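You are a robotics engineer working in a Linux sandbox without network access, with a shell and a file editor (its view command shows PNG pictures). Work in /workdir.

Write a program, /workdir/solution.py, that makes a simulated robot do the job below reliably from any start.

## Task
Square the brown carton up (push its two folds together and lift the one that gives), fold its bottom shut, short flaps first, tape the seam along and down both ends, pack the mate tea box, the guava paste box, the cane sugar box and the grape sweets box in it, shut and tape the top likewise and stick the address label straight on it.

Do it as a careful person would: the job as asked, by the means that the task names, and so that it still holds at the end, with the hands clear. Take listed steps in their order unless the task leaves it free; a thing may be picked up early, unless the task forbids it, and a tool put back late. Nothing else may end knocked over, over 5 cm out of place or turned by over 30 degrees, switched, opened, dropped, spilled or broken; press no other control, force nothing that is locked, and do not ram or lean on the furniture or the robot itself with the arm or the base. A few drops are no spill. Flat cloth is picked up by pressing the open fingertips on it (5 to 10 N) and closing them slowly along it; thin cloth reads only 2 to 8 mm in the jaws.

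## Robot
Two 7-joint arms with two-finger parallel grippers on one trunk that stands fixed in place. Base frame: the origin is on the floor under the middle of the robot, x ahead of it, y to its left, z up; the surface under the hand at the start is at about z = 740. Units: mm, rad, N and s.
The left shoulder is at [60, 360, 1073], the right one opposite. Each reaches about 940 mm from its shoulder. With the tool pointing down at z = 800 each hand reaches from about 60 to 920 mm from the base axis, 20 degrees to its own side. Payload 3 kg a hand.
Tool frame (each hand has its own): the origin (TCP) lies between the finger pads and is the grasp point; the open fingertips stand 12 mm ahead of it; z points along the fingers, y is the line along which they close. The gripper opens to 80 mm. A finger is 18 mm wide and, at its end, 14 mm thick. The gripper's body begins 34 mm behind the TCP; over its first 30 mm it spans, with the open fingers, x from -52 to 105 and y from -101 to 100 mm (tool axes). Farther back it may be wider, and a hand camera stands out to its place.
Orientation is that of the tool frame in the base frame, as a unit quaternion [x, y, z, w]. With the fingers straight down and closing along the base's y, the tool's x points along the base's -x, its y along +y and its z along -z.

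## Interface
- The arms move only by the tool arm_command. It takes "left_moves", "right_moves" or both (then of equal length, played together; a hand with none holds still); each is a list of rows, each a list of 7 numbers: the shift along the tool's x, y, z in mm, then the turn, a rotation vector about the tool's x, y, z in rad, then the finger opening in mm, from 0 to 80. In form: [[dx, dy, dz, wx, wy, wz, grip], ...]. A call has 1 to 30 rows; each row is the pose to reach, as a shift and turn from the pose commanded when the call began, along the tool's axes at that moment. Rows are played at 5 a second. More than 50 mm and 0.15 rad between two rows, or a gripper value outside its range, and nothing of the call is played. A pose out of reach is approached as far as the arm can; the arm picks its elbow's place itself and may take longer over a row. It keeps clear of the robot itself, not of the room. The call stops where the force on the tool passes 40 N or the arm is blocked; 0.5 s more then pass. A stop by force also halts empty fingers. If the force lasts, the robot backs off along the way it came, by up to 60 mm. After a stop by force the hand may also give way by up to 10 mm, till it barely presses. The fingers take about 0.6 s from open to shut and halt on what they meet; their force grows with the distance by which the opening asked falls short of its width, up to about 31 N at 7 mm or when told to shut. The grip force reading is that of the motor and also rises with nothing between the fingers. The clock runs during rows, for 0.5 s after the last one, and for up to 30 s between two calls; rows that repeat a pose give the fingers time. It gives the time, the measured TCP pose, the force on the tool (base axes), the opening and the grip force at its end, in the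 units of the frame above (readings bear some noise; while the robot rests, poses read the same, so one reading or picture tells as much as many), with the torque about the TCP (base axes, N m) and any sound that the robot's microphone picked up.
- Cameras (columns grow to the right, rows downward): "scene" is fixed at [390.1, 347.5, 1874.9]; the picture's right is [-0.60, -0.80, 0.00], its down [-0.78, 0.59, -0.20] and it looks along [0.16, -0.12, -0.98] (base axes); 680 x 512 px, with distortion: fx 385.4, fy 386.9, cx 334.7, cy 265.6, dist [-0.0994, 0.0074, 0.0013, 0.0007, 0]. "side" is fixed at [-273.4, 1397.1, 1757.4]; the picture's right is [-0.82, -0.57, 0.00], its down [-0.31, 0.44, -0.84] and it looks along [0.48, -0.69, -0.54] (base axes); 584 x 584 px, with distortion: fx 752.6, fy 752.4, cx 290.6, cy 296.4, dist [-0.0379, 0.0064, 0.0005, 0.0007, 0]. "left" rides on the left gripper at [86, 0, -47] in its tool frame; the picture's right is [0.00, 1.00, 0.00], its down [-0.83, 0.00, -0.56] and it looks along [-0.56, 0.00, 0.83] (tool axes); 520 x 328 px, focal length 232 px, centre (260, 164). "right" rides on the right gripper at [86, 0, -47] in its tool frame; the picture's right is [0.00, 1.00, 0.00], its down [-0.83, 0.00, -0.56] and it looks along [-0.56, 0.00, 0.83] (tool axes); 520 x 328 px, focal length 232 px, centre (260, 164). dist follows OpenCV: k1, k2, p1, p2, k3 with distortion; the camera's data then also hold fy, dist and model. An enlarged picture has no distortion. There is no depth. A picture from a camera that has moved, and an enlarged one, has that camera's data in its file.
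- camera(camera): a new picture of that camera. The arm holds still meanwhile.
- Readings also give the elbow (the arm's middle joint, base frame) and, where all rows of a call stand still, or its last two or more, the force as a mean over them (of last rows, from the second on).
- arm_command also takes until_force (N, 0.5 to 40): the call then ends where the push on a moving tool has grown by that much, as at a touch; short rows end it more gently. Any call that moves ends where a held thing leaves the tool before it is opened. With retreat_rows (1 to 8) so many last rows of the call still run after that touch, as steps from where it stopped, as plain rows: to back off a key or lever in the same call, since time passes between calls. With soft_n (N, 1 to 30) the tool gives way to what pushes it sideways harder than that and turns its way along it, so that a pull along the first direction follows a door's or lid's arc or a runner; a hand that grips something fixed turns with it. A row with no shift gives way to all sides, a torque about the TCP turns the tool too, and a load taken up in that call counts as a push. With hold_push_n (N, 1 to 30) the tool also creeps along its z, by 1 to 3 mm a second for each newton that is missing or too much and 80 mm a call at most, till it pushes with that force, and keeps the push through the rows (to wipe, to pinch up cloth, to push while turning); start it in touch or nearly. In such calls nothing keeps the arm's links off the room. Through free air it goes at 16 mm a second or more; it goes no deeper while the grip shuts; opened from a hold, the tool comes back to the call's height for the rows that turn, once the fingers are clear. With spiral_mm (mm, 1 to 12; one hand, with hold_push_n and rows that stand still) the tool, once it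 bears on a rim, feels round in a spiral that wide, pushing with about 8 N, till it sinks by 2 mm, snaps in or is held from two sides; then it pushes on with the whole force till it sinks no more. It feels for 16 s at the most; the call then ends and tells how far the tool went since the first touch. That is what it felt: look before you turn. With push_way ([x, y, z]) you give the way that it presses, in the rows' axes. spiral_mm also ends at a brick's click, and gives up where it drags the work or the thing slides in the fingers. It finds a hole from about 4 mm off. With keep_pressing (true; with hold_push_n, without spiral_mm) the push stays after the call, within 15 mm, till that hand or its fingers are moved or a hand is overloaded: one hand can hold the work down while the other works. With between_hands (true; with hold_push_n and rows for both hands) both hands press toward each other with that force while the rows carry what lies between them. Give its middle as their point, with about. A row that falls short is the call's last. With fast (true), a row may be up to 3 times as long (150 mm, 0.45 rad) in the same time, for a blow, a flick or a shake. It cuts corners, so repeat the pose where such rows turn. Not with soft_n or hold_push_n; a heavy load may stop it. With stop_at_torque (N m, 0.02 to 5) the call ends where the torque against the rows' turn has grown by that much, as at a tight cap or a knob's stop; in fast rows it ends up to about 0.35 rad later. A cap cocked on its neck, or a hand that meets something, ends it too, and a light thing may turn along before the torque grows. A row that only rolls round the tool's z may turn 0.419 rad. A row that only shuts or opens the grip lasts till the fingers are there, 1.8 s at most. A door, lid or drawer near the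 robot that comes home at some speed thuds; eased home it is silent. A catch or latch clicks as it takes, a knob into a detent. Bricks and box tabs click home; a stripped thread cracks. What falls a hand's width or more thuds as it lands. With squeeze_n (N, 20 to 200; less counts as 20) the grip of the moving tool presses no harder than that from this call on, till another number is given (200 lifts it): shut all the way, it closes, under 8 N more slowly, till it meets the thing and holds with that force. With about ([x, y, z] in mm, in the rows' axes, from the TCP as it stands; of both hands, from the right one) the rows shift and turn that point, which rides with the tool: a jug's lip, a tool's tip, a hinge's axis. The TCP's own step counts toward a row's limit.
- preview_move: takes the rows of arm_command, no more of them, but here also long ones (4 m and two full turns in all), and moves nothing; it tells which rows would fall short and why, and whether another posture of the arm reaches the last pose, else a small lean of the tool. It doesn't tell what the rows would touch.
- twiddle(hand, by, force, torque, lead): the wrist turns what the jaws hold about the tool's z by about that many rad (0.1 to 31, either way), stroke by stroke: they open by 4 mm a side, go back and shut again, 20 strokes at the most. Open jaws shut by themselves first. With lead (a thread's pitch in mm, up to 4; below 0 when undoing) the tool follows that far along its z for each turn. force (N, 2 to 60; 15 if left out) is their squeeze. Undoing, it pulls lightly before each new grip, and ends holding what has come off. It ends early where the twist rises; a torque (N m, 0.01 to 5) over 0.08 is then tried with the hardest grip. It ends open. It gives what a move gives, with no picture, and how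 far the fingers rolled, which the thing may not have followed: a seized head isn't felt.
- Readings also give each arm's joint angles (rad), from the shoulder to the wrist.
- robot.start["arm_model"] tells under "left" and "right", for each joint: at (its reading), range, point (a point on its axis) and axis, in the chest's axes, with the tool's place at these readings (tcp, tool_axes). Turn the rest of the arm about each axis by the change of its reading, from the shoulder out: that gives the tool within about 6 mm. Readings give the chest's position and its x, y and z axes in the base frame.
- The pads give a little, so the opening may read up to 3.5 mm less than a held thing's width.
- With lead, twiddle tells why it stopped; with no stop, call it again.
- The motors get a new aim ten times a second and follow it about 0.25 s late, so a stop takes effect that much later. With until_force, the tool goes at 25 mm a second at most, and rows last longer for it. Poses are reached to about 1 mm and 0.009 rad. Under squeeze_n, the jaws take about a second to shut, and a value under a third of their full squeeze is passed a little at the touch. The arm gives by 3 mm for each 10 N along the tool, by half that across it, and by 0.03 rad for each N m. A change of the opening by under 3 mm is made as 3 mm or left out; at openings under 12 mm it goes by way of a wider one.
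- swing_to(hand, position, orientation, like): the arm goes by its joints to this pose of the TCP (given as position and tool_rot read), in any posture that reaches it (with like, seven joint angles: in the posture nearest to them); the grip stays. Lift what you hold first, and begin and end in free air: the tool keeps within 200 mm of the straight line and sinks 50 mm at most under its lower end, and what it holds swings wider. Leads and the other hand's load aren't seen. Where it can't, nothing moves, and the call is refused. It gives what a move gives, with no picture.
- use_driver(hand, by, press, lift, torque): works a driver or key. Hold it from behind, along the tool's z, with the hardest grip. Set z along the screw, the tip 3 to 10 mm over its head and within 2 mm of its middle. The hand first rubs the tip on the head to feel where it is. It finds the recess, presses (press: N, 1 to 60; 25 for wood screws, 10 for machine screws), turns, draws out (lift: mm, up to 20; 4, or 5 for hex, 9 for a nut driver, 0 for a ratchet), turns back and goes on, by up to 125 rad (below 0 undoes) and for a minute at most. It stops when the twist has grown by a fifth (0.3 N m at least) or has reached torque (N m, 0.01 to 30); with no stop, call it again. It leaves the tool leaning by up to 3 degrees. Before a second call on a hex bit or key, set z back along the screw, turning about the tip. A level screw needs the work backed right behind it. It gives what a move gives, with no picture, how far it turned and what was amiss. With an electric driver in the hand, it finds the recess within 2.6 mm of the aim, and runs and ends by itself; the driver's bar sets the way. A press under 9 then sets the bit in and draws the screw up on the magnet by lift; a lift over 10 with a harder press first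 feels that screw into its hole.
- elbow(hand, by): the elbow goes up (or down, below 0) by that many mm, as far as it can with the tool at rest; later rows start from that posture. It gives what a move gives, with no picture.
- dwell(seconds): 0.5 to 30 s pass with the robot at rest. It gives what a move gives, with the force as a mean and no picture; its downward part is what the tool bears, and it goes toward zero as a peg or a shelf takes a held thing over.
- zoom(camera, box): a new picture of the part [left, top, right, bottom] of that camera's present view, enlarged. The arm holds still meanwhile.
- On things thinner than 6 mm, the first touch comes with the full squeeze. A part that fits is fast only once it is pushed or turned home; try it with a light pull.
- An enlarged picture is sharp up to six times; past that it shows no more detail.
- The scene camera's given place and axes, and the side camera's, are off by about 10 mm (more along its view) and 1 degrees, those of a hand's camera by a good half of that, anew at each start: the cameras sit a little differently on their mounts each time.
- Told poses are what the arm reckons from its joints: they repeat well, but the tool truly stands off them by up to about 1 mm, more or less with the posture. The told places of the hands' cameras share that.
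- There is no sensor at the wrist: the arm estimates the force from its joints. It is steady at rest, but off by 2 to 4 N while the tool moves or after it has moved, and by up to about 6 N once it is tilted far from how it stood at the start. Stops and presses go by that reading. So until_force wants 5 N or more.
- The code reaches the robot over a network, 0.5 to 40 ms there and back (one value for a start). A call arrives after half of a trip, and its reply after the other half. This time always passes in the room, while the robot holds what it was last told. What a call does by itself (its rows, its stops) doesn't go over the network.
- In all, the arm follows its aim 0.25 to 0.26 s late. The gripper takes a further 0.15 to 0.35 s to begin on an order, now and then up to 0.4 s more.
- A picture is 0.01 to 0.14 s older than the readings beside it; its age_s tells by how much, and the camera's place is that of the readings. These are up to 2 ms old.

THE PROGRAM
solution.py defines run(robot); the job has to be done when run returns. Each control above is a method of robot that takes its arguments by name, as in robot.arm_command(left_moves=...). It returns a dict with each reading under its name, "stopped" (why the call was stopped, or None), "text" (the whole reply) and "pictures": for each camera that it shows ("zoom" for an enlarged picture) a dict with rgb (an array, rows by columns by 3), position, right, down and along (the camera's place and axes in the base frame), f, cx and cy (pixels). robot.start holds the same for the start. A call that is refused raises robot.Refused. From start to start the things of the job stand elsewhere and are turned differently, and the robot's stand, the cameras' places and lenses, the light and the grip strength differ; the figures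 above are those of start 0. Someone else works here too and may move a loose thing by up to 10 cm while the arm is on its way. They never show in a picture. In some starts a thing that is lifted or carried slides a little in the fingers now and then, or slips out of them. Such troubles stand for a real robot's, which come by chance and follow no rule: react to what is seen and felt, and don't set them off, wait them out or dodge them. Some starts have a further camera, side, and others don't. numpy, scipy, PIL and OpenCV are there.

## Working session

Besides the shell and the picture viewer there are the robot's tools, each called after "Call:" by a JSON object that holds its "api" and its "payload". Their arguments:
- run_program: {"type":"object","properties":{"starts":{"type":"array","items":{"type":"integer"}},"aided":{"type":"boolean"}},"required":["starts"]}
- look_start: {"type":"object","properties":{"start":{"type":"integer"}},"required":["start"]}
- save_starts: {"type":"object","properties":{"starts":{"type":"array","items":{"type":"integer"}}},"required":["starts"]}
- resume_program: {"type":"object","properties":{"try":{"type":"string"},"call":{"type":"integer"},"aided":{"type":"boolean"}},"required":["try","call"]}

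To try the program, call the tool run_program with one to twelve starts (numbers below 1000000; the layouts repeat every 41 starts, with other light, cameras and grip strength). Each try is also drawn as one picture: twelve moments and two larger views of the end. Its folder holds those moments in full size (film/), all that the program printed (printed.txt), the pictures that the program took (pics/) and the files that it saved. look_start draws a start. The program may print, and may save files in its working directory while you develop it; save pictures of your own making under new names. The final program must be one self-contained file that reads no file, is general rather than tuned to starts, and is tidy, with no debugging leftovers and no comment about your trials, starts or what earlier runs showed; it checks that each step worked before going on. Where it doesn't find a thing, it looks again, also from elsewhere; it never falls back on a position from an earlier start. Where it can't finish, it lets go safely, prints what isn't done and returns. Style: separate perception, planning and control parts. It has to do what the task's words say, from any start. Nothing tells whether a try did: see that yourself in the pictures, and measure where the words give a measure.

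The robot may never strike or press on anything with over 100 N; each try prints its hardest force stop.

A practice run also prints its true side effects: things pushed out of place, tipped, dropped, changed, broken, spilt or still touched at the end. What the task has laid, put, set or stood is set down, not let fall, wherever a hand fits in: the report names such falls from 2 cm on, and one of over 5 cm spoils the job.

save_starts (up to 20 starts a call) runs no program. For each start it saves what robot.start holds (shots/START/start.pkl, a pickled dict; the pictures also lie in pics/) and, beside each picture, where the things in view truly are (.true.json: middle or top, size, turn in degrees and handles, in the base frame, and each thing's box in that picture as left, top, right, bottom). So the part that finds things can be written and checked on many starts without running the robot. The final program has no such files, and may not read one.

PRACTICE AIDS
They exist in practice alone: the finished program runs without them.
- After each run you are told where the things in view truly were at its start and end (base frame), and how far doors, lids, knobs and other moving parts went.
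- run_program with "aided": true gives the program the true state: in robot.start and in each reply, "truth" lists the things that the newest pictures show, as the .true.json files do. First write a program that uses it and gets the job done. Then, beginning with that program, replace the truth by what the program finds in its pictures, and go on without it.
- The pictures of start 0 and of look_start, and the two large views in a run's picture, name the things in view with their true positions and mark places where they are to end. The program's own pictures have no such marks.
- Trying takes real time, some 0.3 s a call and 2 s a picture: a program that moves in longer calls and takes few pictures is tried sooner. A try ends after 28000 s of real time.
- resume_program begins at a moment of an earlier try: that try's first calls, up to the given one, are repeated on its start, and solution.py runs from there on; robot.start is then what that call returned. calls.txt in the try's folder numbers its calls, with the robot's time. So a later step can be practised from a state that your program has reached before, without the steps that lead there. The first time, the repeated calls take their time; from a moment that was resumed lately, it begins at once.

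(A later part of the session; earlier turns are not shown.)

```bash
cd /workdir && ls && wc -l src/*.py && cat dev/mk.sh && cat dev/fk.sh
```

```text
__pycache__
dev
pics
runs
shots
solution.py
src
start0
    30 src/00_head.py
   107 src/10_geometry.py
   181 src/20_shapes.py
   263 src/30_perception.py
   194 src/32_finders.py
   153 src/40_planning.py
   439 src/42_moves.py
   152 src/50_control.py
   105 src/52_mover.py
   683 src/60_job.py
  2307 total
#!/bin/bash
# mk.sh -> final solution.py from src/ ; mk.sh ov.py -> with dev overlays. R=run K=step resumes; L=last step; M=max setbacks
cd /workdir; cat src/*.py > solution.py; for f in "$@"; do cat dev/$f >> solution.py; done
[ -n "$F" ] && echo "FIRST=$F" >> solution.py; [ -n "$L" ] && echo "LAST=$L" >> solution.py; [ -n "$M" ] && echo "MAX_SETBACKS=$M" >> solution.py
[ -n "$C" ] && echo "MID=$C" >> solution.py
if [ -n "$R" ]; then python3 - "$(ls runs/${R}/states.pkl | head -1)" <<'P'
import sys,pickle,base64,zlib,os
S=pickle.load(open(sys.argv[1],'rb')); k=int(os.environ['K'])
open('solution.py','a').write('RESUME=%r\n'%base64.b64encode(S[k]).decode())
print('resume',sys.argv[1].split('/')[1],'call',pickle.loads(zlib.decompress(S[k]))['n'])
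P
fi
python3 -m py_compile solution.py && echo built $(wc -l < solution.py)
#!/bin/bash
# fk.sh layouts... : offline kinematic check on two processors
cd /workdir; a=(); b=(); i=0; for n in "$@"; do if ((i++ % 2)); then a+=($n); else b+=($n); fi; done
python3 dev/fake.py ${a[@]} > /tmp/f1 2>&1 & python3 dev/fake.py ${b[@]} > /tmp/f2 2>&1; wait; cat /tmp/f1 /tmp/f2 | sed 's/edge [0-9]* foot [0-9]* //' | sort -n | cut -c1-${W:-420}
```

```bash
cd /workdir && cat src/00_head.py src/10_geometry.py src/20_shapes.py src/40_planning.py
```

```text
"""Square a flat carton, tape its bottom, pack four boxes, tape its top and label it.

The file has five parts: geometry and shapes, perception, planning, control and the job.
Lengths are in mm, angles in degrees unless they are joint angles, forces in N.
A pose or frame is a 4 x 4 matrix in the robot's base frame.
"""
import itertools
import re
from contextlib import contextmanager, suppress
from dataclasses import dataclass, field, replace
from functools import partial

import cv2
import numpy as np
from scipy.optimize import least_squares
from scipy.spatial.transform import Rotation

HANDS = ('left', 'right')
SIDE = {'left': 1, 'right': -1}
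TABLE = 740.0


class Setback(Exception):
    """A step did not have the effect that it should have."""


class Shortfall(Setback):
    """An arm could not go all the way."""


# ======================================================================== geometry

X, Y, Z = np.eye(3)


def vec(*values):
    return np.array(values, float)


def unit(v):
    return np.asarray(v, float) / np.linalg.norm(v)


def sin(degrees):
    return np.sin(np.radians(degrees))


def cos(degrees):
    return np.cos(np.radians(degrees))


def wrap(degrees, period=360.0):
    return (degrees + period / 2) % period - period / 2


def azimuth(v):
    return np.degrees(np.arctan2(v[1], v[0]))


def turn(axis, degrees):
    """Rotation matrix about a unit axis."""
    return cv2.Rodrigues(np.asarray(axis, float) * np.radians(degrees))[0]


def frame(rotation=None, origin=(0, 0, 0)):
    m = np.eye(4)
    if rotation is not None:
        m[:3, :3] = rotation
    m[:3, 3] = origin
    return m


def planar(x, y, yaw, z=0.0):
    return frame(turn(Z, yaw), (x, y, z))


def yaw_of(pose):
    return azimuth(pose[:3, 0])


def inverse(pose):
    return frame(pose[:3, :3].T, -pose[:3, :3].T @ pose[:3, 3])


def carry(pose, points):
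    """Points given in a frame, expressed in that frame's parent."""
    return np.asarray(points, float) @ pose[:3, :3].T + pose[:3, 3]


def shifted(pose, by):
    return frame(pose[:3, :3], pose[:3, 3] + by)


def raised(pose, by):
    return shifted(pose, by * Z)


def at_height(pose, z):
    return raised(pose, z - pose[2, 3])


def backed(pose, by):
    """A tool pose drawn back along its fingers."""
    return shifted(pose, -by * pose[:3, 2])


def rotation_vector(matrix):
    return Rotation.from_matrix(matrix).as_rotvec()


def blend(a, b, share):
    step = rotation_vector(a[:3, :3].T @ b[:3, :3]) * share
    return frame(a[:3, :3] @ cv2.Rodrigues(step)[0], a[:3, 3] + (b[:3, 3] - a[:3, 3]) * share)


def apart(a, b):
    """Distance and angle between two poses."""
    angle = np.linalg.norm(rotation_vector(a[:3, :3].T @ b[:3, :3]))
    return np.linalg.norm(a[:3, 3] - b[:3, 3]), np.degrees(angle)


def grid(xs, ys, zs):
    return np.array(list(itertools.product(xs, ys, zs)), float)


def corners(size):
    return grid(*[(-s / 2, s / 2) for s in size])


def pointing_down(heading, lean=0.0, roll=0.0):
    """Tool orientation with the fingers down and the camera toward `heading`.

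    `lean` tips the hand's top toward the camera's side, `roll` tips it to the left of that side.
    """
    return turn(Z, heading) @ turn(Y, lean) @ turn(X, 180 - roll)


# ======================================================================== shapes
# A shape is a list of convex prisms, each an array of its lower and its upper ring of corners.

BOARD = 3.6                      # thickness of the carton's board
LONG, SHORT = 220.0, 150.0       # inner length and width of the carton
DEPTH = 121.0                    # between the creases of the long flaps
STEP = 4.0                       # the short flaps are creased this much deeper
FLAP = 76.0
HALF_LONG, HALF_SHORT = LONG / 2 + BOARD, SHORT / 2 + BOARD
CARTON_FLOOR = TABLE + BOARD

BOXES = {                        # colour and size, in the order of packing
    'mate tea box': ('green', (100.0, 56.0, 38.0)),
    'guava paste box': ('red', (95.0, 54.0, 34.0)),
    'cane sugar box': ('yellow', (90.0, 52.0, 30.0)),
    'grape sweets box': ('purple', (95.0, 50.0, 32.0)),
}

# The tape gun's frame: x from the middle of the handle toward the roller, y toward the roll.
GUN_HEIGHT = 58.0
GUN_ROLLER = vec(235, -33, 0)
GUN_ROLL = vec(129.5, 26, 0)
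GUN_TAIL = -60.0
GUN_HANDLE_WIDTH = 22.0
GUN_GRIP = frame(pointing_down(180), (59, 0, 2))     # the tool on the handle

# The label's frame: x from its free end toward the feeder.
LABEL = (114.0, 76.0, 0.4)
LABEL_HEIGHT = 75.0

TIP = 10.0                       # from the tool's origin to the fingertips
FINGER = vec(18, 14)             # width and thickness at the tip


def block(size, centre=(0, 0, 0)):
    ring = vec((-1, -1, 0), (1, -1, 0), (1, 1, 0), (-1, 1, 0))
    return np.stack([ring - Z, ring + Z]) * np.asarray(size) / 2 + centre


def span(x, y, z):
    """A block between two limits along each axis."""
    limits = vec(x, y, z)
    return block(np.ptp(limits, axis=1), limits.mean(axis=1))


def drum(radius, height, centre, sides=16):
    angles = np.arange(sides) * 360 / sides
    ring = radius * np.c_[cos(angles), sin(angles), np.zeros(sides)]
    return np.stack([ring - Z * height / 2, ring + Z * height / 2]) + centre


def placed(pose, shape):
    return [carry(pose, prism) for prism in shape]


def edge_points(prism, count):
    """Points along all edges of a prism, as an array of edges by points."""
    lower, upper = prism
    starts = np.concatenate([lower, upper, lower])
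    ends = np.concatenate([np.roll(lower, 1, 0), np.roll(upper, 1, 0), upper])
    return starts[:, None] + (ends - starts)[:, None] * np.linspace(0, 1, count)[:, None]


def outline(shape, count=5):
    return np.concatenate([edge_points(prism, count).reshape(-1, 3) for prism in shape])


def distance_to(shape, points):
    """A lower bound of each point's distance from a shape; negative inside it."""
    nearest = np.full(len(points), np.inf)
    for lower, upper in shape:
        axis, sides = upper[0] - lower[0], np.roll(lower, -1, 0) - lower
        normals = np.vstack([np.cross(sides, axis), axis, -axis])
        anchors = np.vstack([lower, upper[0], lower[0]])
        normals *= np.sign(np.sum(normals * (anchors - (lower + upper).mean(0) / 2), 1))[:, None]
        normals /= np.linalg.norm(normals, axis=1)[:, None]
        nearest = np.minimum(nearest, np.max(points @ normals.T - np.sum(normals * anchors, 1), axis=1))
    return nearest


def gun_shape():
    return [span((GUN_TAIL, 70), (-11, 11), (-15, 15)), drum(55, 50, GUN_ROLL),
            span((70, 247), (-46, 0), (-GUN_HEIGHT / 2, GUN_HEIGHT / 2))]


def gun_red_shape():
    return [span((GUN_TAIL, 71), (-11, 11), (-14, 14)), drum(37, 1, GUN_ROLL + 27 * Z, 24)]


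def feeder_shape():
    return [span((-34, 86), (-59, 59), (-LABEL_HEIGHT, 0)), block(LABEL)]


def own_shape(name):
    """The shape of a loose thing in its own frame."""
    return gun_shape() if name == 'gun' else feeder_shape() if name == 'label' else [block(BOXES[name][1])]


def finger_shape(opening):
    """Both fingers, in the tool's frame."""
    inner = opening / 2
    prisms = []
    for side in (1, -1):
        ring = vec((-9, 0, 0), (9, 0, 0), (9, side, 0), (-9, side, 0))
        prisms.append(np.stack([ring * (1, 14, 1) + (0, side * inner, TIP),
                                ring * (1.2, 26, 1) + (0, side * inner, -34)]))
    return prisms


def hand_body_shape():
    """The gripper's body, its plug, its camera and the wrist, in the tool's frame."""
    return [span((-20, 20), (-102, 102), (-100, -34)), span((-55, -20), (-17, 17), (-88, -50)),
            span((20, 112), (-17, 17), (-90, -55)), drum(48, 150, (0, 0, -175), 8)]


@dataclass
class Carton:
    """The squared carton.

    Its frame lies in its middle, with y along the long walls and z toward the end being worked on.
    Flaps are listed for the sides +x, -x, +y and -y: 0 is in line with the wall, 90 is shut.
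    """
    frame: np.ndarray
    skew: float = 0.0
    flaps: tuple = (0, 0, 0, 0)
    other_flaps: tuple = (0, 0, 0, 0)

    def shape(self):
        slant = vec(cos(self.skew), sin(self.skew), 0)
        sides = [(SHORT / 2 * slant, Y, LONG, DEPTH / 2), (-SHORT / 2 * slant, -Y, LONG, DEPTH / 2),
                 (LONG / 2 * Y, -slant, SHORT, DEPTH / 2 - STEP), (-LONG / 2 * Y, slant, SHORT, DEPTH / 2 - STEP)]
        prisms = []
        for (middle, along, length, reach), flap, other in zip(sides, self.flaps, self.other_flaps):
            wall = frame(np.c_[np.cross(along, Z), along, Z], middle)
            prisms.append(carry(wall, span((0, BOARD), (-length / 2, length / 2), (-reach, reach))))
            for end, angle in ((1, flap), (-1, other)):
                hinge = wall @ frame(turn(Y, -end * angle), (BOARD / 2, 0, end * reach))
                prisms.append(carry(hinge, block((BOARD, length - 4, FLAP), (0, 0, end * FLAP / 2))))
        return placed(self.frame, prisms)

    def bulk(self):
        """For a standing carton with its long flaps spread: the room that it takes up, seen from above."""
        far, near = (HALF_SHORT + FLAP * sin(np.clip(-flap, 0, 90)) for flap in self.flaps[:2])
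        edge = self.crease + FLAP * cos(np.clip(-max(self.flaps[:2]), 0, 90))
        return placed(self.ground, [span((-near, far), (-LONG / 2, LONG / 2), (TABLE, edge)),
                                    span((-HALF_SHORT, HALF_SHORT), (-HALF_LONG, HALF_LONG), (TABLE, self.crease + FLAP))])

    def moved(self, dx, dy, yaw):
        pose = frame(turn(Z, yaw) @ self.frame[:3, :3], self.frame[:3, 3] + (dx, dy, 0))
        return replace(self, frame=pose)

    @property
    def standing(self):
        return self.frame[2, 2] > 0.7

    @property
    def ground(self):
        """A level frame on the floor under the carton, with y along the long walls."""
        return planar(*self.frame[:2, 3], azimuth(self.frame[:3, 1]) - 90)

    @property
    def crease(self):
        """For a standing carton: the height of the upper long flaps' creases."""
        return self.frame[2, 3] + DEPTH / 2


OPEN, SHUT = (0, 0, 0, 0), (90, 90, 90, 90)
FLAT = -88.0                     # the skew of the flat carton


def standing_carton(x, y, yaw, shut_below, flaps=OPEN):
    height = TABLE + DEPTH / 2 + (BOARD / 2 if shut_below else FLAP)
    return Carton(planar(x, y, yaw, height), 0.0, flaps, SHUT if shut_below else OPEN)


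def lying_carton(x, y, yaw, skew=0.0, shut_behind=False):
    """The carton on a long wall; `yaw` is the way from the worked end to the other one."""
    pose = planar(x, y, yaw, TABLE + SHORT / 2 * cos(skew) + BOARD) @ frame(turn(Y, -90))
    return Carton(pose, skew, OPEN, SHUT if shut_behind else OPEN)


# ======================================================================== planning

def hand_points(poses, opening):
    points = np.vstack([outline(finger_shape(opening), 4), outline(hand_body_shape(), 7)])
    return np.vstack([carry(pose, points) for pose in poses])


class Room:
    """The table and what stands on it, the carton aside."""

    CELL = 5.0

    def __init__(self):
        self.things = {}
        self.top = self.relief = None

    def shapes(self, without=()):
        return [prism for name, pose in self.things.items() if name not in without
                for prism in placed(pose, own_shape(name))]

    def _cells(self, image, points):
        return lookup(image.astype(np.float32), (points[:, 1::-1] - AREA[::-1, 0]) / self.CELL)

    def on_table(self, points):
        return self._cells(self.top, points) > 0.5

    def gaps(self, points, without=(), more=()):
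        gaps = distance_to(self.shapes(without) + list(more), points)
        if self.relief is not None:
            relief = self._cells(cv2.dilate(self.relief, np.ones((3, 3))), points)
            gaps = np.minimum(gaps, np.where(relief > 1, 0.6 * (points[:, 2] - TABLE - relief), np.inf))
        return gaps

    def clearance(self, points, without=(), more=()):
        return self.gaps(points, without, more).min()


def densified(poses, step=70.0, angle=25.0):
    dense = [poses[0]]
    for a, b in zip(poses, poses[1:]):
        count = int(np.max(apart(a, b) / vec(step, angle))) + 1
        dense += [blend(a, b, (i + 1) / count) for i in range(count)]
    return dense


class Arm:
    """The kinematics of one arm."""

    # Postures to begin a search from: fingers down, toward the other hand, and ahead in two ways.
    SEEDS = ((0.2, 0.3, 0, 1.9, 0, 1), (0.4, 0.4, -0.3, 2.1, 1.4, 1.3),
             (1.1, 0.6, 0, 2.1, -2, 1.4), (0.4, 0, 0.1, 2.5, -2.6, 1))

    def __init__(self, model, chest, side):
        self.side = side
        self.at, self.limits = np.array(model['at']), np.array(model['range'])
        self.points = carry(chest, model['point'])
        self.axes = np.array([chest[:3, :3] @ unit(axis) for axis in model['axis']])
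        self.tool = chest @ frame(Rotation.from_matrix(np.transpose(model['tool_axes'])).as_matrix(), model['tcp'])

    def forward(self, joints):
        """The tool's pose, and each joint's axis and a point on it."""
        rotation, offset = np.eye(3), np.zeros(3)
        axes, points = np.empty((2, 7, 3))
        for i, angle in enumerate(joints - self.at):
            axes[i], points[i] = rotation @ self.axes[i], rotation @ self.points[i] + offset
            rotation = rotation @ cv2.Rodrigues(self.axes[i] * angle)[0]
            offset = points[i] - rotation @ self.points[i]
        return frame(rotation, offset) @ self.tool, axes, points

    def inward(self, pose):
        """The level direction from a pose toward the shoulder."""
        return unit((self.points[0] - pose[:3, 3]) * (1, 1, 0))

    def solve(self, goal, joints):
        """Joint angles near the given ones that reach a pose, or None."""
        middle, half = self.limits.mean(1), np.ptp(self.limits, axis=1) / 2
        for step in range(50):
            tool, axes, points = self.forward(joints)
            error = np.r_[(goal[:3, 3] - tool[:3, 3]) / 300, cv2.Rodrigues(goal[:3, :3] @ tool[:3, :3].T)[0].ravel()]
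            if step > 3 and np.abs(error).max() < 0.003:
                return joints
            jacobian = np.vstack([np.cross(axes, tool[:3, 3] - points).T / 300, axes.T])
            used = (joints - middle) / half
            freedom = jacobian.T * np.clip(8 * (1 - np.abs(used)), 0.03, 1)[:, None]
            undo = freedom @ np.linalg.inv(jacobian @ freedom + 5e-4 * np.eye(6))
            ease = -0.12 * used ** 7 * (step < 25)
            change = undo @ (error - jacobian @ ease) + ease
            joints = np.clip(joints + change * min(1, 0.4 / (np.abs(change).max() + 1e-9)), *self.limits.T)
        return None

    def follow(self, poses, joints):
        """The joint angles along a path, or None if the arm cannot stay on it."""
        track = []
        for pose in densified(poses):
            joints = self.solve(pose, joints)
            if joints is None or track and np.abs(joints - track[-1]).max() > 1.2:
                return None
            track.append(joints)
        return np.array(track)

    def arc(self, ends, postures):
        """The poses between two ends as the joints turn evenly, in postures near the given ones; [] if there are none."""
        first, last = (self.solve(pose, joints) for pose, joints in zip(ends, postures))
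        if first is None or last is None:
            return []
        count = 2 + int(np.abs(last - first).max() / 0.35)
        return [ends[0], *(self.forward(joints)[0] for joints in np.linspace(first, last, count + 1)[1:-1]), ends[1]]

    def comfort(self, track, room, more=()):
        """High when the joints keep off their ends, the elbow is up and out, the links clear and the shoulder untwisted."""
        if track is None:
            return -np.inf
        spare = min((track - self.limits[:, 0]).min(), (self.limits[:, 1] - track).min(), track[:, 3].min() - 0.5)
        points = np.array([self.forward(joints)[2] for joints in track])
        elbow, wrist, last = points[:, 3], points[:, 5], points[:, 6]
        links = np.vstack([elbow, (elbow + wrist) / 2, wrist, last])
        gap = min(room.clearance(links, more=more), links[:, 2].min() - TABLE) - 55
        return (min(spare, 0.3) + min(gap, 25) / 100 + (elbow[:, 2].min() - 1300) / 2000
                + min((self.side * elbow[:, 1]).min() - 250, 0) / 700 + min(1.3 - np.abs(track[:, [0, 2]]).max(), 0) / 4)

    def best_track(self, poses, room, more=()):
        """The most comfortable way to follow a path: its comfort and its joint angles."""
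        starts = []
        for seed, roll in itertools.product(self.SEEDS, (-2.4, -0.8, 0.8)):
            joints = self.solve(poses[0], vec(*seed, roll))
            if joints is not None and all(np.abs(joints - other).max() > 0.5 for other in starts):
                starts.append(joints)
        tracks = [self.follow(poses, joints) for joints in starts] + [None]
        return max(((self.comfort(track, room, more), track) for track in tracks), key=lambda pair: pair[0])


def fingertips(rotation, point):
    """The tool pose that has the middle of its fingertips at a point."""
    return frame(rotation, point - TIP * rotation[:, 2])


def touching(rotation, point, normal, opening, gap=0.0):
    """The tool pose whose fingertips stand over a point and, with their nearest corner, at its plane."""
    half = opening / 2 + FINGER[1]
    nearest = np.min(corners((FINGER[0], 2 * half, 0)) @ rotation.T @ normal)
    return fingertips(rotation, point + normal * (gap - nearest))


def watching(hand, x, y, z):
    """A pose from which a hand's camera looks at a place from that hand's own side."""
    return frame(pointing_down(90 * SIDE[hand], -4), (x - 20, y + 190 * SIDE[hand], z))


def survey_poses(hand):
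    stations = ((540, 340, 180, -10), (600, 400, 90, -15), (640, 300, 20, -20), (600, 320, 90, -40), (580, 200, 90, -4))
    return [frame(pointing_down(SIDE[hand] * heading, lean), (x, SIDE[hand] * y, 1130)) for x, y, heading, lean in stations]
```

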